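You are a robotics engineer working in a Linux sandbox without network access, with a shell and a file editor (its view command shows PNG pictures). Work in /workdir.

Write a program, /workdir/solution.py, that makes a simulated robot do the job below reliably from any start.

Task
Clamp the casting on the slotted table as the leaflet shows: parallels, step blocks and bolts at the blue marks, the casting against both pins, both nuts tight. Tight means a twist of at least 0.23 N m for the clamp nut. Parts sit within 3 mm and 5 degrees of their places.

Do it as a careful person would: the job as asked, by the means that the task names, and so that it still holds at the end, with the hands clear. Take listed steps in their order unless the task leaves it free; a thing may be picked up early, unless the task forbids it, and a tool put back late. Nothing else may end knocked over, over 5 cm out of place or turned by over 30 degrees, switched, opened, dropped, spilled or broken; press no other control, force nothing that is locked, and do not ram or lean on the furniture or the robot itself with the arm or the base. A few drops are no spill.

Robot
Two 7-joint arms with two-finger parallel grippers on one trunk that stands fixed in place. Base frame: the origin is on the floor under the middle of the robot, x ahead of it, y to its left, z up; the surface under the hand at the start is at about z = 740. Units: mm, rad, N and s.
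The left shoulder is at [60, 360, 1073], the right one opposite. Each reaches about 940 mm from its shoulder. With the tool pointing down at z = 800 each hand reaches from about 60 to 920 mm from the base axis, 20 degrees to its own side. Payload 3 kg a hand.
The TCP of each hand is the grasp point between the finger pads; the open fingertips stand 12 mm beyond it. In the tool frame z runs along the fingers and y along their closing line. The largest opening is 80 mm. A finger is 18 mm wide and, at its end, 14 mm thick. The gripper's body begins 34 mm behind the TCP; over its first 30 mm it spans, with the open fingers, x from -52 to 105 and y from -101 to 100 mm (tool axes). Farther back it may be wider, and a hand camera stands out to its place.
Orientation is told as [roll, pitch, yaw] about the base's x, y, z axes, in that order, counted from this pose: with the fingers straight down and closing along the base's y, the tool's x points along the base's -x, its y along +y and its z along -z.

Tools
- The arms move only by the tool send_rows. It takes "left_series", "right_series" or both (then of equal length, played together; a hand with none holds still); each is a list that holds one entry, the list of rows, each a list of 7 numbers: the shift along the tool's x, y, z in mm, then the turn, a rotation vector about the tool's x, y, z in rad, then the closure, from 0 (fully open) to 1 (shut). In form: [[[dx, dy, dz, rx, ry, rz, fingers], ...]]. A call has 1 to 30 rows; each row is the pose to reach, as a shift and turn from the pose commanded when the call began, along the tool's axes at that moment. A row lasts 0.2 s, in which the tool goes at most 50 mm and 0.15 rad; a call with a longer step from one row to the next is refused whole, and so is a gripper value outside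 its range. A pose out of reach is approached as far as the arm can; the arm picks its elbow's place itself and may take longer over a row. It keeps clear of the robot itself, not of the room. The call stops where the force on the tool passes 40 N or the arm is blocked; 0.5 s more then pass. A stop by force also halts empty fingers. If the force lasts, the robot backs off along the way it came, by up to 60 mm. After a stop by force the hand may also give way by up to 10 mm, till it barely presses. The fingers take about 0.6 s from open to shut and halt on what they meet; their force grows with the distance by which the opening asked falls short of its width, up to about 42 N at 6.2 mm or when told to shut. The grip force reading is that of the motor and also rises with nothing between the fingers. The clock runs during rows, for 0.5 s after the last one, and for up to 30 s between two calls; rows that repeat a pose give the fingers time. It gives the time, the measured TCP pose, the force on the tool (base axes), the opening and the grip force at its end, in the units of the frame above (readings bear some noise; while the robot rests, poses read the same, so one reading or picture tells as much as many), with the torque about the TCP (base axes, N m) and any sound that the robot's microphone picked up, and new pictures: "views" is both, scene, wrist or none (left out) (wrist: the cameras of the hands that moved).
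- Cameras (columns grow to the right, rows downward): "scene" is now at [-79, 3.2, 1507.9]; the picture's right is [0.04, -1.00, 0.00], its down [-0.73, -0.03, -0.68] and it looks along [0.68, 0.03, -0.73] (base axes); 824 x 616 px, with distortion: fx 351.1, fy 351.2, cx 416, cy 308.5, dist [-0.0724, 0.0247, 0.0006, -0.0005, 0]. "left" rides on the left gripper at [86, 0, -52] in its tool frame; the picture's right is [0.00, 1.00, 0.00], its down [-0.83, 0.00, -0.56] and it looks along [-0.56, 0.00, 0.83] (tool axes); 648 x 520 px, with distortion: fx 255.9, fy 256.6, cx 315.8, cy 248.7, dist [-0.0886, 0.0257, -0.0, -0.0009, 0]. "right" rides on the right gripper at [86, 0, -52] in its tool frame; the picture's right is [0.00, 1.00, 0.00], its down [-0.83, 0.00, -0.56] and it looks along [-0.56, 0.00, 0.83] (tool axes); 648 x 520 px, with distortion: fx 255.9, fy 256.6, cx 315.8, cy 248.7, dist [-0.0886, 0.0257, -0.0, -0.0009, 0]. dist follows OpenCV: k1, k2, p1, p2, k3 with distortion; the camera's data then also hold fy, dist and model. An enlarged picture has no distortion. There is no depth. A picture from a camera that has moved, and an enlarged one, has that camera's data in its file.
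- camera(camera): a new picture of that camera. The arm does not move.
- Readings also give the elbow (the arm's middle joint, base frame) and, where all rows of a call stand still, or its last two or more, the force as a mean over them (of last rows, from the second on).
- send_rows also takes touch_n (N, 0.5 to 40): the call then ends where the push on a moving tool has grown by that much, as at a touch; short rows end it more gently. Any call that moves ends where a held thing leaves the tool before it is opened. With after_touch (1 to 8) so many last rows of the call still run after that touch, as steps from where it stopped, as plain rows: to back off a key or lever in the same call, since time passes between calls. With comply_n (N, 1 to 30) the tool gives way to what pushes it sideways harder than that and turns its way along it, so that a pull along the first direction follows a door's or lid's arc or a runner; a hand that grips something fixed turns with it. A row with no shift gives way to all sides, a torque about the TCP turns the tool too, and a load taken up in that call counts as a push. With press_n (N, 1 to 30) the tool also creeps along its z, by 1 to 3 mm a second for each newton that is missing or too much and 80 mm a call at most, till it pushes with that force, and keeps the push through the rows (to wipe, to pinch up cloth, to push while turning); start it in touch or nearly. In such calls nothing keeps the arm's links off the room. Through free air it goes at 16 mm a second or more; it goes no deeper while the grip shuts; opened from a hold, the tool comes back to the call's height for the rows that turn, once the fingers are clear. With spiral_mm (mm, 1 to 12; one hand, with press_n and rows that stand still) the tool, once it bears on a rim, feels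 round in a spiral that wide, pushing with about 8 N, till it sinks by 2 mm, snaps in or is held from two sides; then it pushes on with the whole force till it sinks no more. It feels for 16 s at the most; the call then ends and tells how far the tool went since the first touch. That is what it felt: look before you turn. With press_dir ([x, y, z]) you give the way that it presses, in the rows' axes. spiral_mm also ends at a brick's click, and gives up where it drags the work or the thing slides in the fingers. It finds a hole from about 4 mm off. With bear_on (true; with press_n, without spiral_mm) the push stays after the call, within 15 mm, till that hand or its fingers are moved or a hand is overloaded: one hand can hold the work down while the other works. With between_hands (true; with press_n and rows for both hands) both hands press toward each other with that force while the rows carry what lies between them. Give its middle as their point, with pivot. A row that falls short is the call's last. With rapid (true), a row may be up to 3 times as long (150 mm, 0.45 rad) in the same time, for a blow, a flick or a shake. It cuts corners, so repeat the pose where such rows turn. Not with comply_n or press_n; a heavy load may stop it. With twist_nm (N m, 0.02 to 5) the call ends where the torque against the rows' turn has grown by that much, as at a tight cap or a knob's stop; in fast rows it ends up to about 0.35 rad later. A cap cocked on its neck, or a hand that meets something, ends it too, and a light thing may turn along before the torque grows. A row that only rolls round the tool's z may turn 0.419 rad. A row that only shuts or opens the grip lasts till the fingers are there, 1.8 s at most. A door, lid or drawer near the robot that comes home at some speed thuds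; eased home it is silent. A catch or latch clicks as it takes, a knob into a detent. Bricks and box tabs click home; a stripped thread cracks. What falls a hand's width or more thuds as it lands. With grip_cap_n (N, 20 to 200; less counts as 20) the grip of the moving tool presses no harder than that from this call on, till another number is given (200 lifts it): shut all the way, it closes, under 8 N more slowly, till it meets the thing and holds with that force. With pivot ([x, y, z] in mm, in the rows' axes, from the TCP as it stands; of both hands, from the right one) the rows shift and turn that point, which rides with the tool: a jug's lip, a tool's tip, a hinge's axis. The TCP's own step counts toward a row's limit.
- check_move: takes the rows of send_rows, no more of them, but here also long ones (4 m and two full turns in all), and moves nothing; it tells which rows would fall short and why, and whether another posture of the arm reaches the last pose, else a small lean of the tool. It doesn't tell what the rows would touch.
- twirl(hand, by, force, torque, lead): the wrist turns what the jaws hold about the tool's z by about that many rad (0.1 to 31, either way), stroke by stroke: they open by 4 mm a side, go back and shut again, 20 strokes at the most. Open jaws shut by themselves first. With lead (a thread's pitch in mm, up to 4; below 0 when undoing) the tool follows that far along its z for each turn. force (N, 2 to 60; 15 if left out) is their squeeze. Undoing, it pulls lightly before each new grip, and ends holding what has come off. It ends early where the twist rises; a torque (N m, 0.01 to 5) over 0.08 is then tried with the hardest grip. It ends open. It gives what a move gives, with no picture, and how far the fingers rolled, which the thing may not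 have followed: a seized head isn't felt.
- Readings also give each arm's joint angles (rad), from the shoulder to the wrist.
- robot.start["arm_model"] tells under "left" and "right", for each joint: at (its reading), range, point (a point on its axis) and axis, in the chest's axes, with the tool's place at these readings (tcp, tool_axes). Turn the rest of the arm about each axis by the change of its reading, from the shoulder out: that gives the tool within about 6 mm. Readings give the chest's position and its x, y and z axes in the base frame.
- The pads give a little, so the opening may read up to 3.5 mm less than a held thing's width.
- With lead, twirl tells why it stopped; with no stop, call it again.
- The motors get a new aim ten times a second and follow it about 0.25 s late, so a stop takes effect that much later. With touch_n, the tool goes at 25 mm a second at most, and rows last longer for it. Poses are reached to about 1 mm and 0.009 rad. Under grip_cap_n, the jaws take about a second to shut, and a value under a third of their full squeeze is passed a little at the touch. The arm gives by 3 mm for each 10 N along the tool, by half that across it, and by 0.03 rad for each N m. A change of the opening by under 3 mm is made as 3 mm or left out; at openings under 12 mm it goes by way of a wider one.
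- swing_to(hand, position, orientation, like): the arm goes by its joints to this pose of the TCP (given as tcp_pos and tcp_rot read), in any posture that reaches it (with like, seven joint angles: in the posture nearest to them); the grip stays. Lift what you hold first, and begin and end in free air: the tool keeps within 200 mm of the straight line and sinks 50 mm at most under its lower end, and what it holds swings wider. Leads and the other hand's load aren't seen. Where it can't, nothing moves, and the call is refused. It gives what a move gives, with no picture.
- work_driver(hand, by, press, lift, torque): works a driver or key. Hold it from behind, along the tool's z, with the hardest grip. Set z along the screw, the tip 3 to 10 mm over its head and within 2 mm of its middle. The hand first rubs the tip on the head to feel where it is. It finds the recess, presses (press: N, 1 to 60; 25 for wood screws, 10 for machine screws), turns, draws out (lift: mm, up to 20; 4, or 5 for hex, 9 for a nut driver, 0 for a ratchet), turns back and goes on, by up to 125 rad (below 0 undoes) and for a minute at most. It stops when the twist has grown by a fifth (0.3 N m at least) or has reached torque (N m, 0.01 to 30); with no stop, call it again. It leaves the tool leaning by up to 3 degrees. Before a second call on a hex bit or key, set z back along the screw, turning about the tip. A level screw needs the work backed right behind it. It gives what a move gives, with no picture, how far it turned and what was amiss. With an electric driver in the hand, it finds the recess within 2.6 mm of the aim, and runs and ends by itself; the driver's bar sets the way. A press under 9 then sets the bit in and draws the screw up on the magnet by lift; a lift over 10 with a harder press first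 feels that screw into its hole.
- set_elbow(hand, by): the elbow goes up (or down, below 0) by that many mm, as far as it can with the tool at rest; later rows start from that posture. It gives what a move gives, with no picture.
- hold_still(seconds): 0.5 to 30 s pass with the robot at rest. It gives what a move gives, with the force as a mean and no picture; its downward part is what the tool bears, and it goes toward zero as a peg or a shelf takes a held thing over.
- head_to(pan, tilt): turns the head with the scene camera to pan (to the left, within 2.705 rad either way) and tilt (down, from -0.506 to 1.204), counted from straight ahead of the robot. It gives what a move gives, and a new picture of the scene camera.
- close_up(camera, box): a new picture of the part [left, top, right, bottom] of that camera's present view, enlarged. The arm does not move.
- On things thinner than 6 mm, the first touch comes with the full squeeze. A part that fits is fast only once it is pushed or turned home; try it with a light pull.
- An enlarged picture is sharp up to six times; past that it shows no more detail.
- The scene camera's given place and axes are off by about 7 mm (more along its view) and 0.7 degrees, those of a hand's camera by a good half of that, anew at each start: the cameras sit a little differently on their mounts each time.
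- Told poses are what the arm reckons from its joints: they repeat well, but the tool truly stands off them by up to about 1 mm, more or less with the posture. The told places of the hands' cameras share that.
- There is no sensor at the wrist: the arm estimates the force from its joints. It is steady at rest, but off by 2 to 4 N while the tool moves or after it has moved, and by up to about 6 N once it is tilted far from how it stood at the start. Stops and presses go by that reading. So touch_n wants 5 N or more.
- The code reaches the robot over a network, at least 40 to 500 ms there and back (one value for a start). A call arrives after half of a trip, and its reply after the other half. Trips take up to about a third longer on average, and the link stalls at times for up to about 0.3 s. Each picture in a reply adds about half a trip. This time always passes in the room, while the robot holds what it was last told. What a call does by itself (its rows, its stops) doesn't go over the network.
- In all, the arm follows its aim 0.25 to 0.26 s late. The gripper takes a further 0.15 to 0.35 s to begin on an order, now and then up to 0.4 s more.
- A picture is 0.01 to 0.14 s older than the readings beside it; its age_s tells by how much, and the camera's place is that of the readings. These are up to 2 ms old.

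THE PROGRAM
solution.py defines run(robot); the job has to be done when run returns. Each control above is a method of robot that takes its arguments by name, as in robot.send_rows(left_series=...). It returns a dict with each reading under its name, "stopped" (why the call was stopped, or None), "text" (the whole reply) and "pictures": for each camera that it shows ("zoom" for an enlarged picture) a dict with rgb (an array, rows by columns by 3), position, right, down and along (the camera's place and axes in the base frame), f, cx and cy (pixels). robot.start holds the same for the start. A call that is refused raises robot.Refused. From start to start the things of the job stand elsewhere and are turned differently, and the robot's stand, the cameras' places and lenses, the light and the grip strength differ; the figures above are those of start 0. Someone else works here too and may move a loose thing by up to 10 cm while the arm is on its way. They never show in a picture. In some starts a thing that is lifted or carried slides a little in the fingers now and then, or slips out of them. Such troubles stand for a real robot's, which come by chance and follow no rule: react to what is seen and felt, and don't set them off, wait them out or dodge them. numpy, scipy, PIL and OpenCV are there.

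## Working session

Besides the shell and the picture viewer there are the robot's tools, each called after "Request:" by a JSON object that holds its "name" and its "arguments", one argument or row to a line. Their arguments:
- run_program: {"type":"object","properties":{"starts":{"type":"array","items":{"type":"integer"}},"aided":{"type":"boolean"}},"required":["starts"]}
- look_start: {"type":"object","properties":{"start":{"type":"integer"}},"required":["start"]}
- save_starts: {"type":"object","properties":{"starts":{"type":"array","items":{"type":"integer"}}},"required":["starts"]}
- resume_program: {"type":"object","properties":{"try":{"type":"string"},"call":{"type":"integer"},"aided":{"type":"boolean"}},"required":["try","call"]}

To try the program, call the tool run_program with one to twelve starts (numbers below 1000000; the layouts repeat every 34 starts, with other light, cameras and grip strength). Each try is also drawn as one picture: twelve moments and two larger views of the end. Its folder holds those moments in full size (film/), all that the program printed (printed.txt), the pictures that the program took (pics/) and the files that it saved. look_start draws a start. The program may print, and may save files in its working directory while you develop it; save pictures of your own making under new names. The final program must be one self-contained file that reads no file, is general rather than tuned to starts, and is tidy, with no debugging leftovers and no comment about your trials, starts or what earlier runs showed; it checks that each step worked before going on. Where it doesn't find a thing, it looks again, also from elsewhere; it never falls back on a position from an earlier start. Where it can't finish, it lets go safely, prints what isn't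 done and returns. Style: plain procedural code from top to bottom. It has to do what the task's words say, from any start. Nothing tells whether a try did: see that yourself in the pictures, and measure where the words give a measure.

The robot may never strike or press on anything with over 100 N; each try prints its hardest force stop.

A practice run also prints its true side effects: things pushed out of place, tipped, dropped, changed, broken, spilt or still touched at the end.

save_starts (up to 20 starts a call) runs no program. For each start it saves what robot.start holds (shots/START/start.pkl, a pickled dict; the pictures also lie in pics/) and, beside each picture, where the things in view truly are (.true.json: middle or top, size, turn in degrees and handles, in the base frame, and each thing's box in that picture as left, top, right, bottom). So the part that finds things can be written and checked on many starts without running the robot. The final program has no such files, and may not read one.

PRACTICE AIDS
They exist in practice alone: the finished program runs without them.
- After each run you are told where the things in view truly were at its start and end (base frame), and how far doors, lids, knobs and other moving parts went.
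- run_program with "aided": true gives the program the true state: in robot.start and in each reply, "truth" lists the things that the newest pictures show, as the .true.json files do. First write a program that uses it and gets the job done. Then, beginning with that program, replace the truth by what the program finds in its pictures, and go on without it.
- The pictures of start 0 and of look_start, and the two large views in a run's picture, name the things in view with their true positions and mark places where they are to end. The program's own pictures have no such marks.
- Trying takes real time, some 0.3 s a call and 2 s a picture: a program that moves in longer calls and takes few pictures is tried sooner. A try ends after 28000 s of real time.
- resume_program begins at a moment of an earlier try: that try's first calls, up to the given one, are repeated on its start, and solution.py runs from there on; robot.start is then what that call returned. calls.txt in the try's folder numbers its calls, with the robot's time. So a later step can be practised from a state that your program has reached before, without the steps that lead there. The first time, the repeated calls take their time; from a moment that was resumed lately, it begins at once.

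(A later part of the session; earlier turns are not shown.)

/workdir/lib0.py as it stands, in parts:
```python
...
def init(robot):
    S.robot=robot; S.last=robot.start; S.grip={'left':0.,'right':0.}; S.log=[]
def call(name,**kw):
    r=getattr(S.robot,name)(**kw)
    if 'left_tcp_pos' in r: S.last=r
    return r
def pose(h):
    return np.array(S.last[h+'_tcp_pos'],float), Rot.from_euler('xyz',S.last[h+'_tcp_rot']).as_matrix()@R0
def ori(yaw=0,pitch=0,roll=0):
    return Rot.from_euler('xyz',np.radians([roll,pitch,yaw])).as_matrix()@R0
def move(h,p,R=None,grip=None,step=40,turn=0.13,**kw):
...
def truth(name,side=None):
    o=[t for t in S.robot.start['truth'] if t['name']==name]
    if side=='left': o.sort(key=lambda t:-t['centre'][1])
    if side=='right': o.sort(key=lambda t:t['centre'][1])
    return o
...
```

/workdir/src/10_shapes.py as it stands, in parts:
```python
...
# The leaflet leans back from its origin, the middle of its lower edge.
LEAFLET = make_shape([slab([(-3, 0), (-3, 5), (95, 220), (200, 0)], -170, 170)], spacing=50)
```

```bash
cd /workdir && cat src/20_vision.py
```

```text
# ---------------------------------------------------------------- pictures

def make_view(picture, hand, tool=None, opening=80.0):
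    """A picture without distortion, with its camera and its colour channels."""
    rgb, f, cx, cy = picture["rgb"], picture["f"], picture["cx"], picture["cy"]
    if "dist" in picture:
        lens = np.array([[f, 0, cx], [0, picture["fy"], cy], [0, 0, 1]])
        rgb = cv2.undistort(rgb, lens, np.array(picture["dist"], float), None,
                            np.array([[f, 0, cx], [0, f, cy], [0, 0, 1]]))
    axes = Rotation.from_matrix(np.c_[picture["right"], picture["down"], picture["along"]]).as_matrix()
    told = pose_of(picture["position"], axes)
    red, green, blue = cv2.split(np.log(cv2.GaussianBlur(rgb.astype(np.float32), (0, 0), 1.0) + 4))
    warmth, blueness = red - green, blue - green
    level = np.exp(green / 2) / 10
    return Record(hand=hand, told=told, camera=told @ job.mount_error.get(hand, np.eye(4)), tool=tool,
                  opening=opening, f=f, middle=np.array([cx, cy]), size=np.array(rgb.shape[1::-1]),
                  warmth=warmth, blueness=blueness, light=green,
                  contrast=cv2.merge([2 * level, 1.5 * level * warmth, 1.2 * level * blueness]))


def project(view, points):
    seen = (points - view.camera[:3, 3]) @ view.camera[:3, :3]
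    return seen[..., :2] / np.maximum(seen[..., 2:], 1.0) * view.f + view.middle


def sight_lines(view, pixels):
    flat = (pixels - view.middle) / view.f
    return np.concatenate([flat, np.ones_like(flat[..., :1])], -1) @ view.camera[:3, :3].T


def onto_level(view, pixels, z):
    rays, eye = sight_lines(view, pixels), view.camera[:3, 3]
    return eye + rays * (z - eye[2]) / np.minimum(rays[..., 2:], -1e-3)


def pixels_per_mm(view, point):
    return view.f / max((point - view.camera[:3, 3]) @ view.camera[:3, 2], 20.0)


def in_picture(view, pixels, border=2):
    return np.all((pixels > border) & (pixels < view.size - 1 - border), -1)


def sample(image, pixels, outside=0.0):
    return cv2.remap(image, pixels.astype(np.float32), None, cv2.INTER_LINEAR, borderValue=outside)


def silhouette(view, things):
    """The pixels covered by (shape, pose) pairs."""
    mask = np.zeros(view.size[::-1], np.uint8)
    for shape, pose in things:
        for piece in shape.pieces:
            pixels = np.clip(project(view, apply(pose, piece)), -8000, 8000)
            cv2.fillConvexPoly(mask, cv2.convexHull(np.int32(pixels * 8)), 1, cv2.LINE_8, 3)
    return mask


def grown(mask, pixels):
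    """A mask grown, or shrunk, by so many pixels."""
    side = 2 * int(round(abs(pixels))) + 1
    kernel = cv2.getStructuringElement(cv2.MORPH_ELLIPSE, (side, side))
    return (cv2.dilate if pixels > 0 else cv2.erode)(mask, kernel)


# ---------------------------------------------------------------- fitting shapes to edges

def hidden_by(shape, points, eye, margin=-0.1):
    """Which points the shape hides from the eye (all in the shape's frame)."""
    hidden = np.zeros(len(points), bool)
    near = norm(np.cross(shape.centre - eye, unit(eye - points)), axis=1) < shape.radius + 2
    if near.any():
        for faces in shape.planes:
            height = points[near] @ faces[:, :3].T + faces[:, 3] - margin
            slope = (eye - points[near]) @ faces[:, :3].T + 1e-9
            cut = -height / slope
            hidden[near] |= np.where(slope < 0, cut, 0).max(1) < np.where(slope > 0, cut, 1).min(1)
    return hidden


def visible_edges(shape, pose, view, others=()):
    """The edge points that a view shows: their numbers, pixels, directions and outline sides."""
    eye = apply(inv(pose), view.camera[:3, 3])
    first = np.sum((eye - shape.points) * shape.first, 1) > 0
    second = np.sum((eye - shape.points) * shape.second, 1) > 0
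    seen = np.flatnonzero((first != second) | (first & ~shape.soft))
    seen = seen[~hidden_by(shape, shape.points[seen], eye)]
    seen = seen[in_picture(view, project(view, apply(pose, shape.points[seen])), 4)]
    for other, other_pose, margin in others:
        frame = inv(other_pose) @ pose
        seen = seen[~hidden_by(other, apply(frame, shape.points[seen]), apply(frame, eye), margin)]
    points = shape.points[seen]
    pixels = project(view, apply(pose, points))
    along = unit(project(view, apply(pose, points + 0.1 * shape.tangents[seen])) - pixels)
    across = along[:, ::-1] * [1, -1]
    outward = project(view, apply(pose, points + 0.1 * (shape.first + shape.second)[seen])) - pixels
    across *= np.where(np.sum(across * outward, 1) < 0, -1, 1)[:, None]
    return seen, pixels, along, across, (first != second)[seen]


def measure_edges(shape, pose, view, reach, others=()):
    """Look for the picture's edges within reach of the shape's.

    Each one found gives a plane through the camera in which the shape's point must lie.
    """
    seen, pixels, along, across, outline = visible_edges(shape, pose, view, others)
    if len(seen) < 5:
        return None
    scale = pixels_per_mm(view, apply(pose, shape.centre))
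    span = max(reach * scale, 2.0)
    offsets = np.arange(-np.ceil(span) - 2, np.ceil(span) + 2.1, 0.5)
    line = pixels[:, None] + across[:, None] * offsets[:, None]
    profile = sum(sample(view.contrast, np.clip(line + k * max(1.0, 0.4 * scale) * along[:, None], 0, view.size - 1))
                  for k in (-2, -1, 0, 1, 2)) / 5
    slope, offsets = norm(profile[:, 6:] - profile[:, :-6], axis=2), offsets[3:-3]
    before, here, after = slope[:, :-2], slope[:, 1:-1], slope[:, 2:]
    appeal = np.sqrt(np.minimum(here, 0.5)) * np.exp(-0.7 * (offsets[1:-1] / span) ** 2)
    appeal *= (here >= before) & (here > after)
    best = np.arange(len(seen)), appeal.argmax(1)
    bend = np.minimum(before[best] - 2 * here[best] + after[best], -1e-6)
    offset = offsets[1:-1][best[1]] + 0.25 * np.clip((before[best] - after[best]) / bend, -2, 2)
    found = pixels + across * offset[:, None]
    normals = unit(np.cross(sight_lines(view, found), sight_lines(view, found + along)))
    strength = ramp(here[best], 0.025, 0.09) * (appeal[best] > 0)
    return Record(view=view, points=shape.points[seen], normals=normals, strength=strength, outline=outline,
                  lengths=shape.lengths[seen], blur=0.12 + 0.45 / scale)


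def misses(edges, pose):
    return np.sum((apply(pose, edges.points) - edges.view.camera[:3, 3]) * edges.normals, 1)


def fit_shape(shape, pose, views, reaches=(4, 2.5, 1.5, 1), leeway=(5, 5, 5, 10, 10, 10), frame=np.eye(3),
              others=lambda view: ()):
    """Move a shape onto the edges in the views; gives its pose and the share of edges that agree.

    leeway is how far it may plausibly shift (mm) and turn (degrees) along the frame's axes.
    """
    axes = np.kron(np.eye(2), frame)
    prior = axes @ np.diag(1 / np.r_[leeway[:3], np.radians(leeway[3:])] ** 2) @ axes.T
    moved, found = np.zeros(6), []
    for reach in reaches:
        found = [measure_edges(shape, pose, view, reach, others(view)) for view in views]
        found = [edges for edges in found if edges]
        for width in (0.6, 0.4, 0.25):
            centre = apply(pose, shape.centre)
            matrix, vector = prior.copy(), -prior @ moved
            for edges in found:
                miss = misses(edges, pose)
                weight = edges.strength * np.minimum(edges.lengths, 2) / (edges.blur ** 2 * 12)
                weight = weight / (1 + (miss / max(width * reach, 1.5 * edges.blur)) ** 2) ** 2
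                rows = np.c_[edges.normals, np.cross(apply(pose, edges.points) - centre, edges.normals)]
                matrix += rows.T @ (rows * weight[:, None])
                vector -= rows.T @ (weight * miss)
            step = np.linalg.solve(matrix, vector)
            pose = shift(*step[:3]) @ turned_about(pose, centre, pose_of(axes=cv2.Rodrigues(step[3:])[0]))
            moved += step
    agreed = total = 0.0
    for edges in found:
        weight = edges.lengths * np.where(edges.outline, 1.0, 0.5)
        agreed += np.sum(weight * edges.strength * np.exp(-0.5 * (misses(edges, pose) / (2 * edges.blur)) ** 2))
        total += weight.sum()
    return pose, agreed / (total + 10)


# ---------------------------------------------------------------- the slotted table

def calibrate_cameras(views):
    """Find each hand camera's error of mounting and the table's pose from views of the table."""
    found, tables = [], []
    for view in views:
        table, score = table_from_marks(view)
        if score > 0.3:
            table, share = fit_shape(TABLE, table, [view], (5, 3, 2, 1.5, 1), (8, 8, 8, 1, 1, 2), others=in_the_way)
            if share > 0.3:
                found.append(measure_edges(TABLE, table, view, 1.0, in_the_way(view)))
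                tables.append(table)
    if any(sum(edges.view.hand == hand for edges in found) < 2 for hand in HANDS):
        return False

    def unpack(values):
        errors = {hand: pose_of(six[:3], cv2.Rodrigues(np.radians(six[3:]))[0])
                  for hand, six in zip(HANDS, values[:12].reshape(2, 6))}
        return errors, shift(*values[12:15]) @ turn("z", values[15])

    def residuals(values):
        errors, table = unpack(values)
        rows = [values[:12] / np.tile([4, 4, 4, 0.6, 0.6, 0.6], 2) * 0.5, [40 * (values[14] - BENCH_Z - 32)]]
        for edges in found:
            seen = apply(inv(edges.view.told @ errors[edges.view.hand]) @ table, edges.points)
            rows.append(np.sum(seen * (edges.normals @ edges.view.camera[:3, :3]), 1) * edges.strength)
        return np.concatenate(rows)

    guess = np.r_[np.zeros(12), tables[0][:2, 3], BENCH_Z + 32, bearing(tables[0][:3, 0])]
    guess = least_squares(residuals, guess).x
    job.mount_error, job.table = unpack(least_squares(residuals, guess, loss="soft_l1", f_scale=0.3).x)
    for view in views:
        view.camera = view.told @ job.mount_error[view.hand]
    return True
```

```bash
cd /workdir && cat src/25_find.py; cat t3.py; cat lib0.py; cat devutil.py
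```

```text
# ---------------------------------------------------------------- finding things

def match_on_level(view, evidence, z, outlines, yaws, middle, reach, against):
    """Find a flat pattern in an image of evidence; gives its pose and how well it matches."""
    cell = 2.0
    half = int(max(norm(outline, axis=1).max() for outline in outlines) / cell) + 10
    count = int(reach / cell) + half
    x, y = np.mgrid[-count:count + 1, -count:count + 1] * cell + np.asarray(middle)[:2, None, None]
    level = sample(evidence.astype(np.float32), project(view, np.dstack([x, y, np.full_like(x, z)])))
    level = cv2.GaussianBlur(level, (0, 0), 1.0)
    best = None, 0.0
    for yaw in yaws:
        pattern = np.zeros((2 * half + 1, 2 * half + 1), np.uint8)
        for outline in outlines:
            cv2.fillConvexPoly(pattern, np.int32((apply(turn("z", yaw), outline)[:, 1::-1] / cell + half) * 8), 1, 8, 3)
        rim = grown(pattern, 8) - pattern
        weights = np.float32(pattern / pattern.sum() - against * (rim / rim.sum()))
        _, score, _, (column, row) = cv2.minMaxLoc(cv2.matchTemplate(level, weights, cv2.TM_CCORR))
        if score > best[1]:
            best = shift(x[row + half, 0], y[0, column + half], z) @ turn("z", yaw), score
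    return best


def table_from_marks(view):
    tint = view.blueness - view.warmth
    return match_on_level(view, ramp(tint - np.median(tint), 0.45, 0.65), BENCH_Z + 32,
                          [rectangle(*mark, 0) for mark in BLUE_MARKS], np.arange(-60, 60.1, 1.5), (650, 0), 300, 0.7)


def learn_mat_colour(views):
    """The green mat's colour as each camera sees it, from the views of the table."""
    for hand in HANDS:
        colours = np.vstack([np.c_[view.warmth[around], view.blueness[around]] for view in views if view.hand == hand
                             for around in [grown(silhouette(view, [(TABLE, job.table)]), 8) == 0]])
        greenest = np.percentile(colours[:, 0], 20)
        job.mat_colour[hand] = np.median(colours[abs(colours[:, 0] - greenest) < 0.07], 0)


def off_mat(view):
    return ramp(view.warmth - job.mat_colour[view.hand][0], 0.07, 0.15)


def find_tray(side, views):
    """The wooden tray on one side of the table."""
    view = views[0]
    wood = ramp(view.warmth - job.mat_colour[view.hand][0], 0.2, 0.33)
    tray, score = match_on_level(view, wood, BENCH_Z + 12, [rectangle(-150, 150, -110, 110, 0)],
                                 np.arange(-45, 45.1, 2), job.table[:3, 3] + [0, 290 * HANDS[side], 0], 130, 0.7)
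    if score > 0.4:
        tray, share = fit_shape(TRAY_BOARD, tray, views, (8, 5, 3, 2, 1.5), (8, 8, 0.3, 0.05, 0.05, 3))
        if share > 0.3:
            job.trays[side] = tray
    return side in job.trays


def find_leaflet(view):
    """The leaflet that stands behind the table, from the line on which its paper meets the mat."""
    warmth, blueness = job.mat_colour[view.hand]
    paper = off_mat(view) * ramp(view.blueness - blueness, -0.22, -0.12)
    paper *= ramp(view.light - np.median(view.light[off_mat(view) < 0.5]), 0.0, 0.25)
    paper = cv2.morphologyEx(np.float32(paper), cv2.MORPH_CLOSE, np.ones((45, 45)))
    count, labels, stats, _ = cv2.connectedComponentsWithStats(np.uint8(paper > 0.5))
    if count < 2:
        return False
    rows, columns = np.nonzero(labels == 1 + stats[1:, cv2.CC_STAT_AREA].argmax())
    spots = onto_level(view, np.c_[columns, rows][::7].astype(float), BENCH_Z)
    best = 0, None
    for yaw in np.arange(-50, 50.1, 1):
        local = apply(turn("z", -yaw), spots)
        front = np.percentile(local[:, 0], 0.3)
        row = local[local[:, 0] < front + 12, 1]
        if len(row) > best[0]:
            best = len(row), turn("z", yaw) @ shift(front, (row.min() + row.max()) / 2, BENCH_Z), np.ptp(row)
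    if best[2] > 200:
        job.leaflet = best[1]
    return job.leaflet is not None


def furniture():
    """What stands on the bench besides the parts, as (shape, pose) pairs."""
    things = [(TABLE, job.table)] + [(TRAYS[side], pose) for side, pose in job.trays.items()]
    return things + ([(LEAFLET, job.leaflet)] if job.leaflet is not None else [])


def mark_foreground(view):
    """Add to a view where it shows something other than mat and tray, and the features used in searching."""
    if hasattr(view, "foreground"):
        return
    scale = pixels_per_mm(view, onto_level(view, view.size / 2, BENCH_Z + 15))
    trays = silhouette(view, [(TRAYS[side], pose) for side, pose in job.trays.items()])
    table = silhouette(view, [(TABLE, job.table)])
    blind = grown(silhouette(view, hand_in_view(view)), 6 + 0.03 * view.f)
    wood = (trays > table) & (blind == 0) & (view.warmth > job.mat_colour[view.hand][0] + 0.3)
    if view.hand not in job.wood_blueness and wood.sum() > 5000:
        job.wood_blueness[view.hand] = np.median(view.blueness[wood])
    tint = view.blueness - job.wood_blueness.get(view.hand, job.mat_colour[view.hand][1] - 0.3)
    small = cv2.resize(view.light, None, fx=0.25 / scale, fy=0.25 / scale, interpolation=cv2.INTER_AREA)
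    around = cv2.blur(cv2.morphologyEx(small, cv2.MORPH_CLOSE, np.ones((17, 17))), (5, 5))
    view.shade = view.light - cv2.resize(around, tuple(view.size))
    view.brass = ramp(-tint, 0.12, 0.22)
    off_wood = np.maximum.reduce([ramp(tint, 0.1, 0.2), view.brass, ramp(-view.shade, 0.75, 1.05)])
    either = grown(trays, 1 + scale) > grown(trays, -1 - scale)
    foreground = np.where(either, np.minimum(off_mat(view), off_wood), np.where(trays, off_wood, off_mat(view)))
    view.known = (grown(table, 1 + scale) == 0) & (blind == 0)
    if job.leaflet is not None:
        view.known &= silhouette(view, [(LEAFLET, job.leaflet)]) == 0
    if job.bench is not None:
        view.known &= (silhouette(view, [(job.bench, np.eye(4))]) | trays) > 0
    view.foreground = np.float32(foreground * view.known)

    spread = 1.6 * scale
    known = cv2.GaussianBlur(np.float32(view.known), (0, 0), spread)
    smooth = cv2.GaussianBlur(view.foreground, (0, 0), spread) / np.maximum(known, 0.05)
    falls = [-cv2.Sobel(smooth, cv2.CV_32F, *order) * known * spread * 2.5 / 8 for order in ((1, 0), (0, 1))]
    contrast = cv2.GaussianBlur(view.contrast, (0, 0), max(0.3, 0.35 * scale))
    dx, dy = (cv2.Sobel(contrast, cv2.CV_32F, *order) / 8 for order in ((1, 0), (0, 1)))
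    power = np.sum(dx * dx + dy * dy, 2) + (0.025 / max(1.0, 0.6 * scale)) ** 2
    ridges = [cv2.GaussianBlur(np.sum(part, 2) / power, (0, 0), 0.8 * spread)
              for part in (dx * dx - dy * dy, 2 * dx * dy)]
    view.features = cv2.merge(falls + ridges).reshape(-1, 4)


def note_bench(views):
    """Widen the known extent of the bench by the mat that these views show."""
    spots = [] if job.bench is None else [job.bench.corners[:, :2]]
    for view in views:
        mat = cv2.morphologyEx(np.uint8(off_mat(view) < 0.3), cv2.MORPH_OPEN, np.ones((7, 7)))
        rows, columns = np.nonzero(mat[::3, ::3])
        seen = onto_level(view, np.c_[columns, rows] * 3.0, BENCH_Z)[:, :2]
        spots.append(seen[norm(seen - job.table[:2, 3], axis=1) < 800])
    outline = cv2.approxPolyDP(cv2.convexHull(np.float32(np.vstack(spots))), 1.5, True)[:, 0]
    job.bench = make_shape([np.array([[x, y, z] for x, y in outline for z in (BENCH_Z - 1, BENCH_Z)])], spacing=500)


def resting_ways(kind):
    """The attitudes in which a part may lie, coarsely spaced."""
    faces, period = {
        "parallel": ([("x", 0), ("x", 90)], 180),
        "casting": ([("x", 0), ("x", 90), ("x", 180), ("y", 90)], 180),
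        "block": ([("x", 0), ("x", 90), ("x", -90), ("y", 90), ("y", -131)], 360),
        "strap": ([("x", 0), ("x", 180), ("x", 90), ("x", -90)], 360),
        "pin": ([("x", 0), ("x", 180), ("x", 90)], 360),
        "bolt": ([("x", 0), ("x", 93)], 360),
        "washer": ([("x", 0), ("x", 30), ("x", 90)], 360),
        "nut": ([("x", tilt) for tilt in range(0, 181, 30)], 360),
    }[kind]
    ways = []
    for axis, tilt in faces:
        yaws = np.arange(0, period, 30 if kind in ("nut", "washer") else 12)
        if kind in ROUND and tilt in (0, 180):
            yaws = yaws[:7] if kind == "bolt" else yaws[:1]
        ways += [turn("z", yaw) @ turn(axis, tilt) for yaw in yaws]
    return ways


def best_spot(shape, attitude, views, spots, levels):
    """Among spots for its middle and levels to rest on, where a part in this attitude matches the views best."""
    rise = -apply(attitude, shape.corners - shape.centre)[:, 2].min()
    places = np.array([np.c_[spots, np.full(len(spots), level + rise)] for level in levels]).reshape(-1, 3)
    middle = places.mean(0)
    pose = shift(*middle) @ attitude @ shift(*-shape.centre)
    scores = np.zeros(len(places))
    for view in views:
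        seen, pixels, _, across, outline = visible_edges(shape, pose, view)
        if outline.sum() < 8:
            continue
        keep = slice(None, None, 1 + len(seen) // 70)
        lengths, pixels, across, outline = shape.lengths[seen][keep], pixels[keep], across[keep], outline[keep]
        rim, ridge = lengths * outline / max(lengths @ outline, 1), 0.6 * lengths / lengths.sum()
        weights = np.c_[across * rim[:, None], (across[:, 0] ** 2 - across[:, 1] ** 2) * ridge,
                        2 * across[:, 0] * across[:, 1] * ridge]
        at = np.rint((project(view, places) - project(view, middle))[:, None] + pixels).astype(int)
        at = np.clip(at[..., 1], 0, view.size[1] - 1) * view.size[0] + np.clip(at[..., 0], 0, view.size[0] - 1)
        scores += view.features.take(at, axis=0).reshape(len(places), -1) @ np.float32(weights).ravel()
    best = scores.argmax()
    return scores[best] / len(views), shift(*places[best] - middle) @ pose


def likeness(kind, pose, views, others=()):
    """How well a part's outline and colour agree with the foreground of the views, from 0 to 1."""
    shape, fills, rims, colours = SHAPES[kind], [], [], []
    for view in views:
        scale = pixels_per_mm(view, pose[:3, 3])
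        body = silhouette(view, [(shape, pose)])
        free = view.known & (grown(silhouette(view, others), scale) == 0)
        inside = (grown(body, -0.8 * scale) > 0) & free
        rim = (grown(body, 1 + 4 * scale) > grown(body, 1 + scale)) & free
        if inside.sum() > 20 and rim.sum() > 20:
            fills.append(view.foreground[inside].mean())
            rims.append(view.foreground[rim].mean())
            colours.append((view.brass[inside].mean(), np.median(view.shade[inside])))
    if not fills:
        return 0.7
    brass, shade = np.mean(colours, 0)
    if kind == "nut":
        colour = ramp(brass, 0.1, 0.4)
    elif kind == "block":
        colour = ramp(-shade, 0.4, 0.7)
    elif kind in ("strap", "bolt"):
        colour = ramp(-brass, -0.5, -0.2)
    else:
        colour = ramp(-brass, -0.5, -0.2) * ramp(shade, -0.9, -0.6)
    return ramp(np.mean(fills), 0.3, 0.75) * (1 - 0.8 * np.mean(rims)) * colour


def search_part(kind, views, spots, others=()):
    """The best pose of a part whose middle is over one of the spots, and its grade."""
    shape = SHAPES[kind]
    levels = [BENCH_Z, BENCH_Z + 12] + [BENCH_Z + 20] * (kind in ("strap", "washer"))
    trials = sorted((best_spot(shape, way, views, spots, levels) for way in resting_ways(kind)), key=lambda t: -t[0])
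    if trials[0][0] < 0.25:
        return trials[0][1], 0.0
    nudges = [np.eye(4), turn("z", 6), turn("z", -6)]
    nudges += [turn("z", yaw) @ turn("x", 13) @ turn("z", -yaw) for yaw in range(0, 360, 60)]
    nearby = np.mgrid[-3:3.1:1.5, -3:3.1:1.5].reshape(2, -1).T
    results = []
    for score, pose in trials[:4]:
        if score > 0.75 * trials[0][0]:
            middle, attitude = apply(pose, shape.centre), pose_of(axes=pose[:3, :3])
            foot = apply(pose, shape.corners)[:, 2].min()
            feet = sorted({*levels, *np.clip(foot + np.array([-8, -4, 4]), BENCH_Z, None)})
            _, pose = max((best_spot(shape, nudge @ attitude, views, middle[:2] + nearby, feet) for nudge in nudges),
                          key=lambda t: t[0])
            pose, share = fit_shape(shape, pose, views, (3, 2.5, 2, 1.5, 1), others=lambda view: in_the_way(view, others))
            sunk = ramp(BENCH_Z - apply(pose, shape.corners)[:, 2].min(), 2, 5)
            results.append((pose, share * likeness(kind, pose, views, others) * (1 - sunk)))
    return max(results, key=lambda result: result[1])


def unexplained_patches(views, things):
    """Patches of the bench, as lists of spots, over which all views show something other than these things."""
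    cell = 3.0
    x, y = np.mgrid[300:1050:cell, -750:750:cell]
    filled = np.zeros(x.shape, np.uint8)
    rests = [view.foreground * (1 - grown(silhouette(view, things), 1.5)) for view in views]
    for z in BENCH_Z + np.array([4, 10, 16, 23, 30]):
        pixels = [project(view, np.dstack([x, y, np.full_like(x, z)])) for view in views]
        filled |= np.min([sample(rest, at) for rest, at in zip(rests, pixels)], 0) > 0.55
    count, labels = cv2.connectedComponents(cv2.morphologyEx(filled, cv2.MORPH_OPEN, np.ones((2, 2)), anchor=(0, 0)))
    patches = []
    for label in range(1, count):
        patch = np.uint8(labels == label)
        if 8 <= patch.sum() < 2500:
            inside = grown(cv2.morphologyEx(patch, cv2.MORPH_CLOSE, np.ones((5, 5))), 1) > 0
            patches.append(np.c_[x[inside], y[inside]])
    return patches


def find_parts(views, wanted, known):
    """Explain what the views show by parts of the wanted kinds; gives (kind, pose, grade) triples."""
    for view in views:
        mark_foreground(view)
    wanted, known, found, tried = list(wanted), list(known), [], set()
    for _ in range(3):
        offers = []
        for spots in unexplained_patches(views, known):
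            if spots.tobytes() in tried:
                continue
            tried.add(spots.tobytes())
            spots = spots[::1 + len(spots) // 500]
            kinds = [kind for kind in FOOTPRINTS if kind in wanted and FOOTPRINTS[kind] < 9 * len(spots) + 2000 * (len(spots) > 240)]
            for kind in sorted(kinds, key=lambda kind: abs(np.log(2 * FOOTPRINTS[kind] / (9 * len(spots))))):
                offers.append((kind, *search_part(kind, views, spots, known)))
                if offers[-1][2] > 0.7:
                    break
        for kind, pose, grade in sorted(offers, key=lambda offer: -offer[2]):
            if grade > 0.3 and kind in wanted and not any(overlap((SHAPES[kind], pose), thing) for thing in known):
                wanted.remove(kind)
                known.append((SHAPES[kind], pose))
                found.append((kind, pose, grade))
        if not offers or not wanted:
            break
    return found


def overlap(first, second):
    """Whether two (shape, pose) pairs claim the same space."""
    for (shape, pose), (other, other_pose) in ((first, second), (second, first)):
        points = apply(inv(other_pose) @ pose, shape.centre + 0.6 * (shape.points - shape.centre))
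        inside = np.any([(points @ faces[:, :3].T + faces[:, 3]).max(1) < 0 for faces in other.planes], 0)
        if inside.mean() > 0.1:
            return True
    return False
from devutil import *
import pickle,time,sys,glob
exec(''.join(open(f).read() for f in ['src/10_shapes.py','src/20_vision.py','src/25_find.py']))
np.set_printoptions(precision=1,suppress=True,linewidth=160)
def in_the_way(v,o=()): return [(s,p,-.5) for s,p in o]
def hand_in_view(v): return []
ims=[]
def draw(v,things):
    im=cv2.cvtColor(np.uint8(np.clip((v.light-3)*95,0,255)),cv2.COLOR_GRAY2BGR); im[...,1]=np.maximum(im[...,1]*.7,v.foreground*255); im[~v.known]//=3
    for s,p in things:
        for u in visible_edges(s,p,v)[1]: im[int(round(u[1])),int(round(u[0]))]=(0,0,255)
    return im[::-1,::-1]
for s in map(int,sys.argv[1:]):
    L=pickle.load(open(f'runs/005_start{s}/log.pkl','rb')); job.mount_error={}; job.mat_colour={}; job.wood_blueness={}; job.trays={}; job.leaflet=None; job.bench=None
    V=[make_view(e['pic'],e['hand']) for e in L if e['tag']=='table']; calibrate_cameras(V); learn_mat_colour(V); tr=true_things(s)
    for h in HANDS:
        t=time.time(); V=[make_view(e['pic'],e['hand']) for e in L if e['tag']=='survey' and e['hand']==h]
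        find_tray(h,V); note_bench(V); T=job.trays[h]
        F=find_parts(V,list(SHAPES)*2,[]); print(s,h,len(F),round(time.time()-t,1),'s')
        for k,p,g in F:
            c=apply(p,SHAPES[k].centre); m=min(tr,key=lambda t:norm(c-t['centre'])); print('   ',k,round(g,2),'' if m['kind']==k else 'WRONG '+m['kind'],c-m['centre'],round(angle_between(p[:3,2],UP)),m['tilt'],round(wrap(bearing(p[:3,0])-m['yaw'])),apply(inv(T),m['centre']) if k in('bolt','strap','washer') else '')
        ims+=[draw(v,[(SHAPES[k],p) for k,p,g in F]+[(TRAYS[h],T),(TRAY_BOARD,T)]) for v in V]
cv2.imwrite('m.png',np.vstack([np.hstack(ims[i:i+2]) for i in (0,2)]))
import numpy as np, cv2, pickle, os
from scipy.spatial.transform import Rotation as Rot
R0 = np.diag([-1., 1., -1.])
MOUNT_P = np.array([86.4,0,-52.1])
class S: pass
def init(robot):
    S.robot=robot; S.last=robot.start; S.grip={'left':0.,'right':0.}; S.log=[]
def call(name,**kw):
    r=getattr(S.robot,name)(**kw)
    if 'left_tcp_pos' in r: S.last=r
    return r
def pose(h):
    return np.array(S.last[h+'_tcp_pos'],float), Rot.from_euler('xyz',S.last[h+'_tcp_rot']).as_matrix()@R0
def ori(yaw=0,pitch=0,roll=0):
    return Rot.from_euler('xyz',np.radians([roll,pitch,yaw])).as_matrix()@R0
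def move(h,p,R=None,grip=None,step=40,turn=0.13,**kw):
    if grip is not None: S.grip[h]=grip
    while True:
        p0,Ra=pose(h)
        if R is None: R=Ra
        d=Ra.T@(np.array(p,float)-p0); w=Rot.from_matrix(Ra.T@R).as_rotvec()
        n=max(1,int(np.ceil(max(np.linalg.norm(d)/step,np.linalg.norm(w)/turn))))
        rows=[[*map(float,d*k/n),*map(float,w*k/n),S.grip[h]] for k in range(1,min(n,30)+1)]
        r=call('send_rows',**{h+'_series':[rows]},**kw)
        if r['stopped']: print('stopped',r['stopped'])
        if n<=30 or r['stopped']: return r
def look_from(h,target,dist,yaw=0,pitch=0,up=0,roll=0):
    R=ori(yaw,pitch,roll)
    a=np.radians(34.2-up); ray=np.array([-np.sin(a),0,np.cos(a)])
    p=np.array(target,float)-R@(MOUNT_P+dist*ray)
    return move(h,p,R)
def project(pic,P):
    P=np.atleast_2d(P)-pic['position']
    x=P@pic['right']/(P@pic['along']); y=P@pic['down']/(P@pic['along'])
    if 'dist' in pic:
        k1,k2,p1,p2,k3=pic['dist']; r2=x*x+y*y; g=1+k1*r2+k2*r2*r2
        x,y=x*g+2*p1*x*y+p2*(r2+2*x*x), y*g+p1*(r2+2*y*y)+2*p2*x*y
    return np.stack([pic['f']*x+pic['cx'],pic.get('fy',pic['f'])*y+pic['cy']],1)
def cam_now(h):
    if h=='scene': return S.robot.start['pictures']['scene']
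    p,R=pose(h); c=dict(S.robot.start['pictures'][h])
    s,k=0.5624,0.8269
    c.update(position=p+R@MOUNT_P,right=R@[0,1,0],down=R@[-k,0,-s],along=R@[-s,0,k])
    return c
def keep(tag,h,pic):
    S.log.append(dict(tag=tag,hand=h,pic=pic,read={k:v for k,v in S.last.items() if k not in('pictures','text')}))
    print(len(S.log),tag,h,pic['rgb'].shape,pic['f'])
def snap(h,tag):
    r=call('camera',camera=h); keep(tag,h,r['pictures'][h])
def zoom(h,target,rad,tag):
    c=cam_now(h); uv=project(c,np.array(target,float))[0]
    z=(np.array(target)-c['position'])@c['along']; w=rad*c['f']/z
    H,W=c['rgb'].shape[:2]
    box=[max(0,uv[0]-w*W/H),max(0,uv[1]-w),min(W,uv[0]+w*W/H),min(H,uv[1]+w)]
    r=call('close_up',camera=h,box=[int(round(b)) for b in box]); keep(tag,h,r['pictures']['zoom'])
    S.log[-1]['box']=box
def truth(name,side=None):
    o=[t for t in S.robot.start['truth'] if t['name']==name]
    if side=='left': o.sort(key=lambda t:-t['centre'][1])
    if side=='right': o.sort(key=lambda t:t['centre'][1])
    return o
def dump(): pickle.dump(S.log,open('log.pkl','wb'))
import json,glob
NAMES={'aluminium casting':'casting','clamp nut':'nut','clamp washer':'washer','slotted table':'table','steel parallel':'parallel','step block':'block','stop pin':'pin','strap clamp':'strap','tee bolt':'bolt'}
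def true_things(s):
    d={}
    for f in glob.glob(f'/workdir/shots/{s%34}/pics/*.true.json'):
        for t in json.load(open(f))['things']: d[(t['name'],tuple(t['centre']))]=dict(t,kind=NAMES[t['name']])
    return list(d.values())
```

```bash
cd /workdir && sed -i 's/view.features = cv2.merge(falls + ridges).reshape(-1, 4)/view.features = np.float32(np.dstack(falls + ridges)).reshape(-1, 4)/' src/25_find.py && sed -i 's/LEAFLET = make_shape(\[slab(\[(-3, 0), (-3, 5), (95, 220), (200, 0)\], -170, 170)\], spacing=50)/LEAFLET = make_shape([slab([(-3, 0), (-3, 5), (139, 266), (200, 0)], -218, 218)], spacing=50)/' src/10_shapes.py && OMP_NUM_THREADS=1 python3 t3.py 15 5 8 14
```

```text
15 left 10 11.2 s
    casting 0.86  [-0.9  0.6 -8.6] 179 0 180 
    washer 0.85  [-0.2  0.9  0.3] 6 0 71 [ -4.9 -55.9  10.2]
    strap 0.81  [ 0.2  0.3 -0.2] 2 0 0 [14.8 44.7 14.2]
    block 0.78  [ 0.3  0.9 -1.7] 2 0 91 
    pin 0.64  [-0.6  0.2 -1. ] 90 90 -179 
    bolt 0.62  [ 0.2 -0.7 -0.8] 1 0 78 [-90.2  25.   44.2]
    nut 0.45  [ 1.1 -1.1 -1.7] 58 59 67 
    bolt 0.45 WRONG block [  77.3 -123.4  -23.6] 90 0 -54 [122.2 -84.6  21.2]
    parallel 0.41 WRONG block [104.8 -81.1 -21.5] 74 0 124 
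    parallel 0.34 WRONG nut [-15.9  55.6   0.9] 14 59 -63 
15 right 8 2.9 s
    washer 0.87  [-0.   0.7  0.2] 11 0 88 [-14.2  54.6  10.4]
    parallel 0.84  [-0.1  0.6 -0.6] 1 0 0 
    parallel 0.82  [ 1.4 -0.3 -0.6] 12 0 0 
    nut 0.81  [-0.5  0.2 -0. ] 4 0 133 
    strap 0.76  [-0.3  0.8 -0.8] 1 0 1 [  6.1 -45.5  14.4]
    pin 0.75  [-0.6 -0.2  0.2] 1 0 0 
    bolt 0.75  [-0.3  0.  -0.6] 1 0 175 [-99.8 -24.8  44.4]
    block 0.74  [-0.4  1.  -1.7] 1 0 89 
5 left 7 3.4 s
    washer 0.86  [ 0.3 -0.2  0.2] 12 0 4 [-25.1 -55.   10.3]
    casting 0.84  [ 1.2 -0.3 -0.2] 12 12 180 
    strap 0.84  [ 0.8 -0.7  0.4] 1 0 0 [-6.1 45.8 14.3]
    pin 0.82  [0.7 0.2 0.2] 0 0 -45 
    bolt 0.74  [-0.4 -0.4  0.3] 0 0 89 [-110.3   24.9   44.3]
    block 0.74  [ 0.6 -1.2 -0.4] 16 17 91 
    nut 0.7  [ 0.3 -0.6 -0.3] 6 0 -76 
5 right 8 9.1 s
    parallel 0.88  [-0.2 -1.5 -0.5] 2 0 -1 
    pin 0.83  [-0.3 -0.5 -0.4] 1 0 136 
    washer 0.81  [ 0.7 -1.2 -0.5] 9 0 23 [-25.6  56.1  10. ]
    strap 0.79  [ 0.5 -1.6 -1.2] 0 0 0 [ -5.7 -43.8  14. ]
    block 0.76  [ 0.5 -1.9 -1.6] 4 0 89 
    bolt 0.7  [ 0.5 -0.1 -0.5] 1 0 108 [-110.3  -25.    44. ]
    nut 0.63  [ 0.9 -0.  -1.8] 40 90 53 
    parallel 0.73  [-0.3 -1.8 -0.6] 3 0 -180 
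8 left 9 7.6 s
    nut 0.88  [-0.8 -0.6  0.9] 7 0 32 
    pin 0.88  [-1.5  0.2  0.5] 0 0 125 
    washer 0.87  [-1.1 -0.1 -0.2] 10 0 -5 [-23.6 -55.4  10.3]
    strap 0.8  [-1.  -0.3 -1.1] 1 0 0 [-3.6 45.3 14.3]
    casting 0.77  [-0.1  0.2 -1.8] 12 13 -179 
    block 0.71  [ 0.2  0.  -2.8] 1 0 89 
    bolt 0.67  [-1.2  0.7 -0.5] 1 0 96 [-108.9   24.5   44.3]
    bolt 0.48 WRONG block [ 69.6   0.  -25.7] 91 0 97 [ 127.  -100.8   21.3]
    parallel 0.45 WRONG block [ 95.7  44.1 -15.1] 10 0 -81 
8 right 8 3.0 s
    washer 0.89  [-0.4  0.3  1.7] 16 0 33 [-24.5  54.9  10.2]
    nut 0.87  [-1.3  0.3  0.3] 1 0 -177 
    strap 0.87  [-1.   0.5 -0. ] 1 0 0 [ -4.  -45.4  14.2]
    parallel 0.85  [-1.3  0.7  9. ] 15 0 2 
    pin 0.84  [-0.6  0.5  0.7] 1 0 178 
    parallel 0.83  [ 1.   0.4 -0.1] 14 0 180 
    block 0.82  [-0.5  0.5 -1.1] 1 0 90 
    bolt 0.77  [-0.1 -0.1  0.3] 1 0 93 [-109.7  -24.8   44.2]
14 left 9 4.4 s
    washer 0.88  [ 0.4 -0.3 -1.6] 9 0 91 [-24.7 -55.   10.5]
    casting 0.84  [ 1.2 -0.1 -1.4] 8 10 0 
    nut 0.84  [-0.3  0.8 -1.9] 1 0 -24 
    pin 0.81  [ 0.4  1.5 -1.1] 0 0 36 
    strap 0.81  [ 0.6  0.5 -1.8] 3 0 0 [-4.6 44.9 14.5]
    bolt 0.59  [ 0.8  0.9 -1.1] 2 0 147 [-109.6   24.    44.5]
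    block 0.58  [ 7.4 -1.4 -4.1] 102 0 90 
    parallel 0.49 WRONG block [ 95.2 -48.4 -10.6] 106 0 83 
    bolt 0.4 WRONG block [ 92.3 -15.   38.3] 4 0 23 [147.3 -80.2   9.4]
14 right 9 6.1 s
    washer 0.89  [-0.5  0.2  0.2] 9 0 86 [-24.1  54.9  10. ]
    nut 0.84  [-1.9  0.7 -0.8] 6 0 -23 
    strap 0.82  [ 0.1  0.2 -2.4] 3 0 0 [ -4.2 -45.5  14. ]
    pin 0.81  [-1.4 -0.6 -1.4] 1 0 -150 
    parallel 0.78  [ 1.6 -1.7 -1.8] 12 0 180 
    block 0.71  [ 0.5  1.3 -4.4] 14 20 95 
    bolt 0.68  [-1.   1.  -1.6] 1 0 98 [-109.2  -26.    44. ]
    parallel 0.65  [-3.5 -0.5 10.8] 5 90 180 
    casting 0.43 WRONG parallel [105.4 149.2  16.7] 5 90 174 
```

View /workdir/m.png

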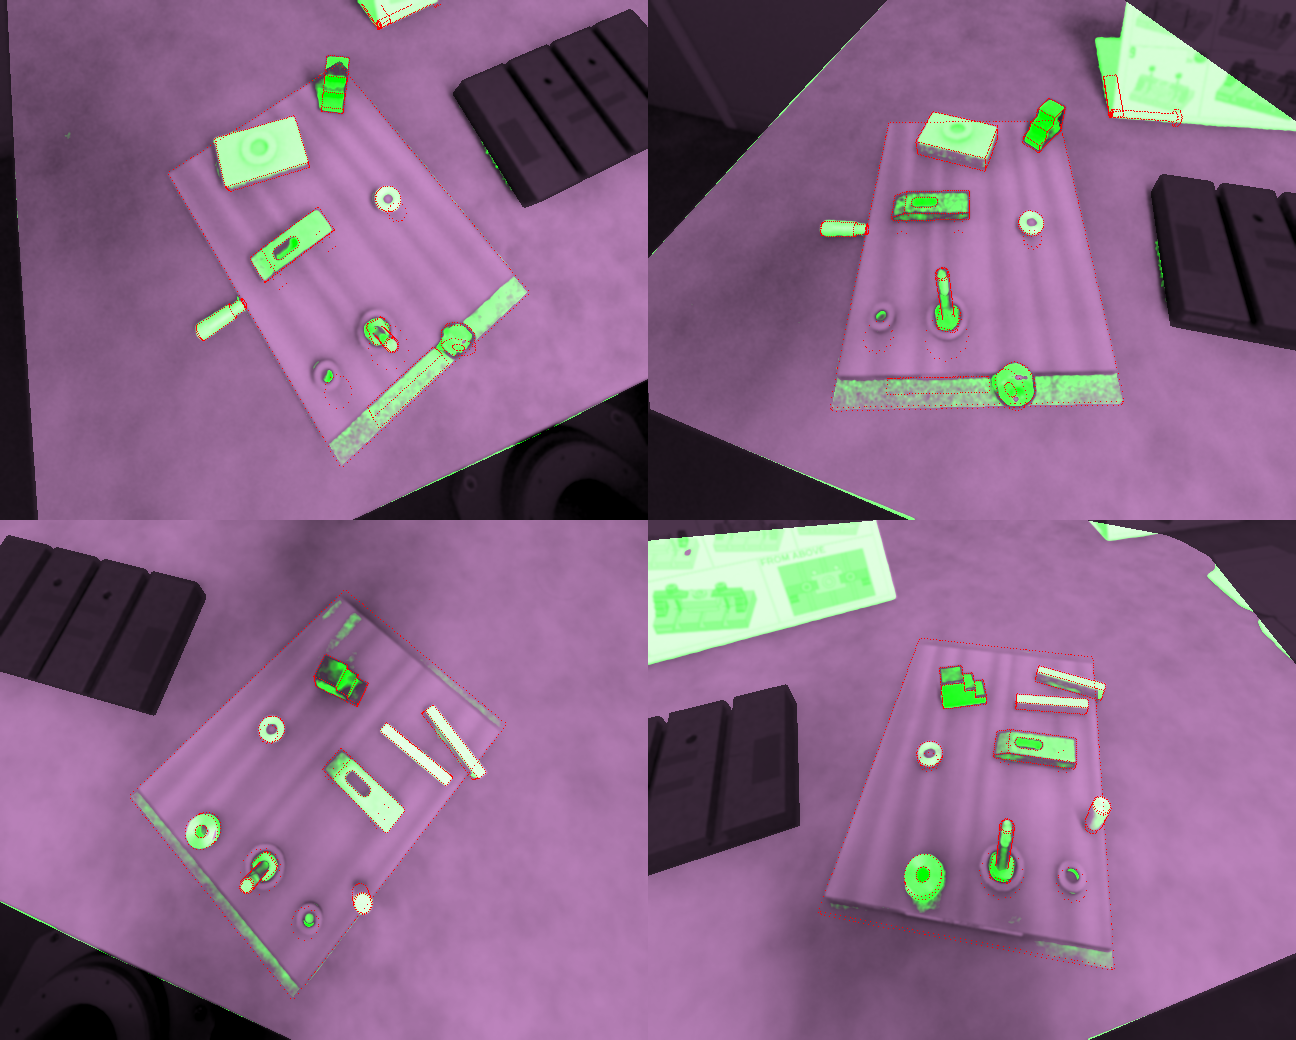

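```bash
cd /workdir && cat body.py && grep -n "LEAFLET = " src/10_shapes.py
```

```text
def aim(h,target,dist,az,el,up=0):
    # camera looks along azimuth az, el degrees below level, target 'up' degrees above the picture's middle
    pitch=el-up-55.8
    return look_from(h,target,dist,az,pitch,up)
def run(robot):
    import time
    t0=time.time()
    init(robot)
    T=np.array(truth('slotted table')[0]['centre'])+[0,0,16]
    for h,s in(('left',1),('right',-1)):
        move(h,[430,s*480,1100],ori(0))
    for h,s in(('left',1),('right',-1)):
        az=np.degrees(np.arctan2(T[1]-s*360,T[0]-60))
        for da,el in((0,45),(-55,60),(55,60)):
            aim(h,T,250,az+da,el,10); zoom(h,T,115,'table')
        C=T+[-15,s*300,-30]
        for az,el,d in((-s*20,82,430),(s*15,58,450)):
            aim(h,C,d,az,el,14)
            r=call('close_up',camera=h,box=[130,10,510,315]); keep('survey',h,r['pictures']['zoom'])
        move(h,[430,s*480,1100],ori(0))
    dump()
    print(t0,time.time())
184:LEAFLET = make_shape([slab([(-3, 0), (-3, 5), (139, 266), (200, 0)], -218, 218)], spacing=50)
```

```bash
cd /workdir && cp body.py body_survey.py && cat > body.py <<'EOF'
def show(r):
    print({k:v for k,v in r.items() if k not in('pictures','truth') and not k.startswith(('right_','chest','head'))})
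def rows_to(h,ps):
    p0,Ra=pose(h)
    return [[*map(float,Ra.T@(np.array(p,float)-p0)),*map(float,Rot.from_matrix(Ra.T@R).as_rotvec()),0.] for p,R in ps]
def run(robot):
    init(robot); h='left'
    print(robot.start['arm_model'][h])
    show(robot.check_move(left_series=[rows_to(h,[([600,300,900],ori(0))])]))
    show(robot.check_move(left_series=[rows_to(h,[([600,300,900],ori(0)),([1000,300,800],ori(0))])]))
    show(robot.check_move(left_series=[rows_to(h,[([600,300,900],ori(80)),([600,300,900],ori(160))])]))
    show(robot.check_move(left_series=[rows_to(h,[([600,300,900],ori(0)),([700,300,800],ori(0,50))])]))
    T=np.array(truth('slotted table')[0]['centre'])+[0,0,16]; print(T)
    move('right',[430,-480,1100],ori(0))
    r=move(h,T+[0,30,100],ori(0),1.); print(pose(h)[0]-T)
    r=move(h,T+[0,30,20],ori(0),1.); print(pose(h)[0]-T)
    r=move(h,T+[0,30,5],ori(0),1.,step=1.,touch_n=5); print(r['text']); print(pose(h)[0]-T)
    r=call('hold_still',seconds=.5); print(pose(h)[0]-T,r['left_wrist_force'])
    r=call('send_rows',left_series=[[[0,0,-10,0,0,0,1]]]); print(pose(h)[0]-T,r['left_wrist_force'],r['time'])
    r=move(h,T+[0,30,5],ori(0),1.,step=4.,touch_n=5); print(r['stopped'],pose(h)[0]-T,r['left_wrist_force'],r['time'])
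    r=call('send_rows',left_series=[[[0,0,-10,0,0,0,1]]]); print(pose(h)[0]-T,r['left_wrist_force'],r['time'])
    r=call('send_rows',left_series=[[[0,0,0,0,0,0,1]]*15],press_n=6); print(r['text'][:400],pose(h)[0]-T,r['left_wrist_force'],r['time'])
    r=call('send_rows',left_series=[[[0,0,-30,0,0,0,1]]]); print(pose(h)[0]-T,r['left_wrist_force'],r['time'])
    for w in (10,14,11,30,26):
        r=call('send_rows',left_series=[[[0,0,0,0,0,0,1-w/80]]]); print(w,r['left_gripper_width'],r['left_grip_force'],r['time'])
    r=move(h,[1000,300,900],ori(0)); print(r['text'][:700]); print(pose(h)[0])
    r=call('send_rows',left_series=[[[30,0,0,0,0,0,1]]]); print(pose(h)[0])
EOF
cat lib0.py body.py > solution.py
```

```text
(no output)
```

Request:
{"name": "run_program", "arguments": {
  "starts": [0],
  "aided": true
}}

```text
start 0: the program ran to its end; ended at 36 s after 21 calls; force stops 0; side effects: none; picture: runs/006_start0/film.png
truly, at the start (base frame, mm): slotted table middle [654.0, 73.0, 756.0], turned -76.0 degrees; aluminium casting middle [788.0, 478.0, 764.0], turned 18.0 degrees; stop pin middle [577.0, 510.0, 763.0], turned 59.0 degrees; tee bolt middle [557.0, 392.0, 796.0], turned -97.0 degrees; steel parallel middle [814.0, -295.0, 757.0], turned -169.0 degrees; step block middle [688.0, 278.0, 773.0], turned -176.0 degrees; strap clamp middle [663.0, 399.0, 766.0], turned -97.0 degrees; clamp washer middle [631.0, 302.0, 762.0], turned -97.0 degrees; stop pin middle [477.0, -298.0, 763.0], turned 46.0 degrees; tee bolt middle [551.0, -241.0, 796.0], turned -90.0 degrees; steel parallel middle [727.0, -278.0, 761.0], turned -146.0 degrees; step block middle [701.0, -167.0, 773.0], turned 148.0 degrees; strap clamp middle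 [656.0, -260.0, 766.0], turned -90.0 degrees; clamp washer middle [636.0, -160.0, 762.0], turned -90.0 degrees; clamp nut middle [497.0, 372.0, 754.0], turned 73.0 degrees; clamp nut middle [580.0, -97.0, 754.0], turned -51.0 degrees
truly, at the end (base frame, mm): slotted table middle [654.0, 73.0, 756.0], turned -76.0 degrees; aluminium casting middle [788.0, 478.0, 764.0], turned 18.0 degrees; stop pin middle [577.0, 510.0, 763.0], turned 59.0 degrees; tee bolt middle [557.0, 392.0, 796.0], turned -97.0 degrees; steel parallel middle [814.0, -295.0, 757.0], turned -169.0 degrees; step block middle [688.0, 278.0, 773.0], turned -176.0 degrees; strap clamp middle [663.0, 399.0, 766.0], turned -97.0 degrees; clamp washer middle [631.0, 302.0, 762.0], turned -97.0 degrees; stop pin middle [477.0, -298.0, 763.0], turned 46.0 degrees; tee bolt middle [551.0, -241.0, 796.0], turned -90.0 degrees; steel parallel middle [727.0, -278.0, 761.0], turned -146.0 degrees; step block middle [701.0, -167.0, 773.0], turned 148.0 degrees; strap clamp middle [656.0, -260.0, 766.0], turned -90.0 degrees; clamp washer middle [636.0, -160.0, 762.0], turned -90.0 degrees; clamp nut middle [497.0, 372.0, 754.0], turned 73.0 degrees; clamp nut middle [580.0, -97.0, 754.0], turned -51.0 degrees
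5]
left_elbow: [313.9, 269.1, 1256.1]
right_tcp_pos: [430.8, -479.6, 1100.0]
right_tcp_rot: [0.0, 0.0, 0.0]
right_wrist_force: [0.0, 0.4, 0.5]
right_wrist_torque: [-0.17, 0.05, -0.08]
right_gripper_width: 79.9
right_grip_force: 0.1
right_joint angles: [0.058, -0.541, -0.328, 2.499, -0.182, 1.166, -0.155]
right_elbow: [-34.0, -391.9, 1384.1]
left joints allow a turn about the tool's z of: [4.712, -2.094]
chest position: [0.1, -0.1, 1073.0]
chest axes: [[1.0, 0.0, 0.0], [0.0, 1.0, 0.0], [0.0, 0.0, 1.0]]
head pan, tilt: [0.038, 0.824]
stopped in row 11 (left hand): the force on the tool changed by as much as was asked; the commanded pose now lies on the row's line, as far along as the tool got
[-0.4 29.3 12.2]
[-0.3 29.3 12.2] [0.1, 2.1, -0.2]
[-0.1 29.5 21.8] [0.5, 1.1, 0.6] 15.2
stopped stopped in row 5 (left hand): the force on the tool changed by as much as was asked; the commanded pose now lies on the row's line, as far along as the tool got
stopped in row 5 (left hand): the force on the tool changed by as much as was asked; the commanded pose now lies on the row's line, as far along as the tool got [ 0.2 29.9 12.2] [0.6, 1.8, 0.6] 17.1
[-0.2 30.4 22.2] [1.0, 0.4, -0.3] 18.3
time: 22.2
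left_tcp_pos: [654.4, 102.5, 784.1]
left_tcp_rot: [0.0, -0.002, 0.003]
left_wrist_force: [0.3, 3.0, 6.2]
left_mean force: [0.22, 2.57, 4.59]
left_wrist_torque: [-0.15, 0.36, 0.11]
left_gripper_width: 0.0
left_grip_force: 32.3
left_joint angles: [0.318, 0.723, 0.096, 1.805, -0.11, 0.62, 0.482]
left_elbow: [315.1, 267.7, 1256.1]
right_tcp_pos: [430.6, -479.5, 1100.1]
right_tcp_rot: [0.0,  [ 0.4 29.5 12.1] [0.3, 3.0, 6.2] 22.2
[-0.6 29.7 38.5] [0.0, 2.3, -2.5] 23.3
10 10.1 0.1 24.7
14 14.0 0.0 26.4
11 11.0 0.1 28.2
30 30.1 0.1 29.8
26 25.9 0.1 31.1
time: 33.7
left_tcp_pos: [854.9, 218.0, 862.6]
left_tcp_rot: [0.002, -0.002, 0.003]
left_wrist_force: [1.1, 1.9, -0.3]
left_wrist_torque: [-0.2, 0.11, -0.11]
left_gripper_width: 0.0
left_grip_force: 32.5
left_joint angles: [0.157, 1.326, 0.072, 0.459, -0.073, 1.358, 0.194]
left_elbow: [382.0, 303.0, 1070.0]
left hand out of reach, approached as far as the arm can: row 7 (row 7: the arm is stretched; short by 22.0 mm and 0.0 rad)
right_tcp_pos: [430.6, -479.5, 1099.9]
right_tcp_rot: [0.0, 0.0, 0.0]
right_wrist_force: [-1.3, 0.5, 0.5]
right_wrist_torque: [-0.11, -0.09, -0.13]
right_gripper_width: 79.9
right_grip_force: 0.1
right_joint angles: [0.058, -0.541, -0.328, 2.499, -0.182, 1.166, -0.15
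[854.9 218.  862.6]
[825.3 217.8 862.1]
```

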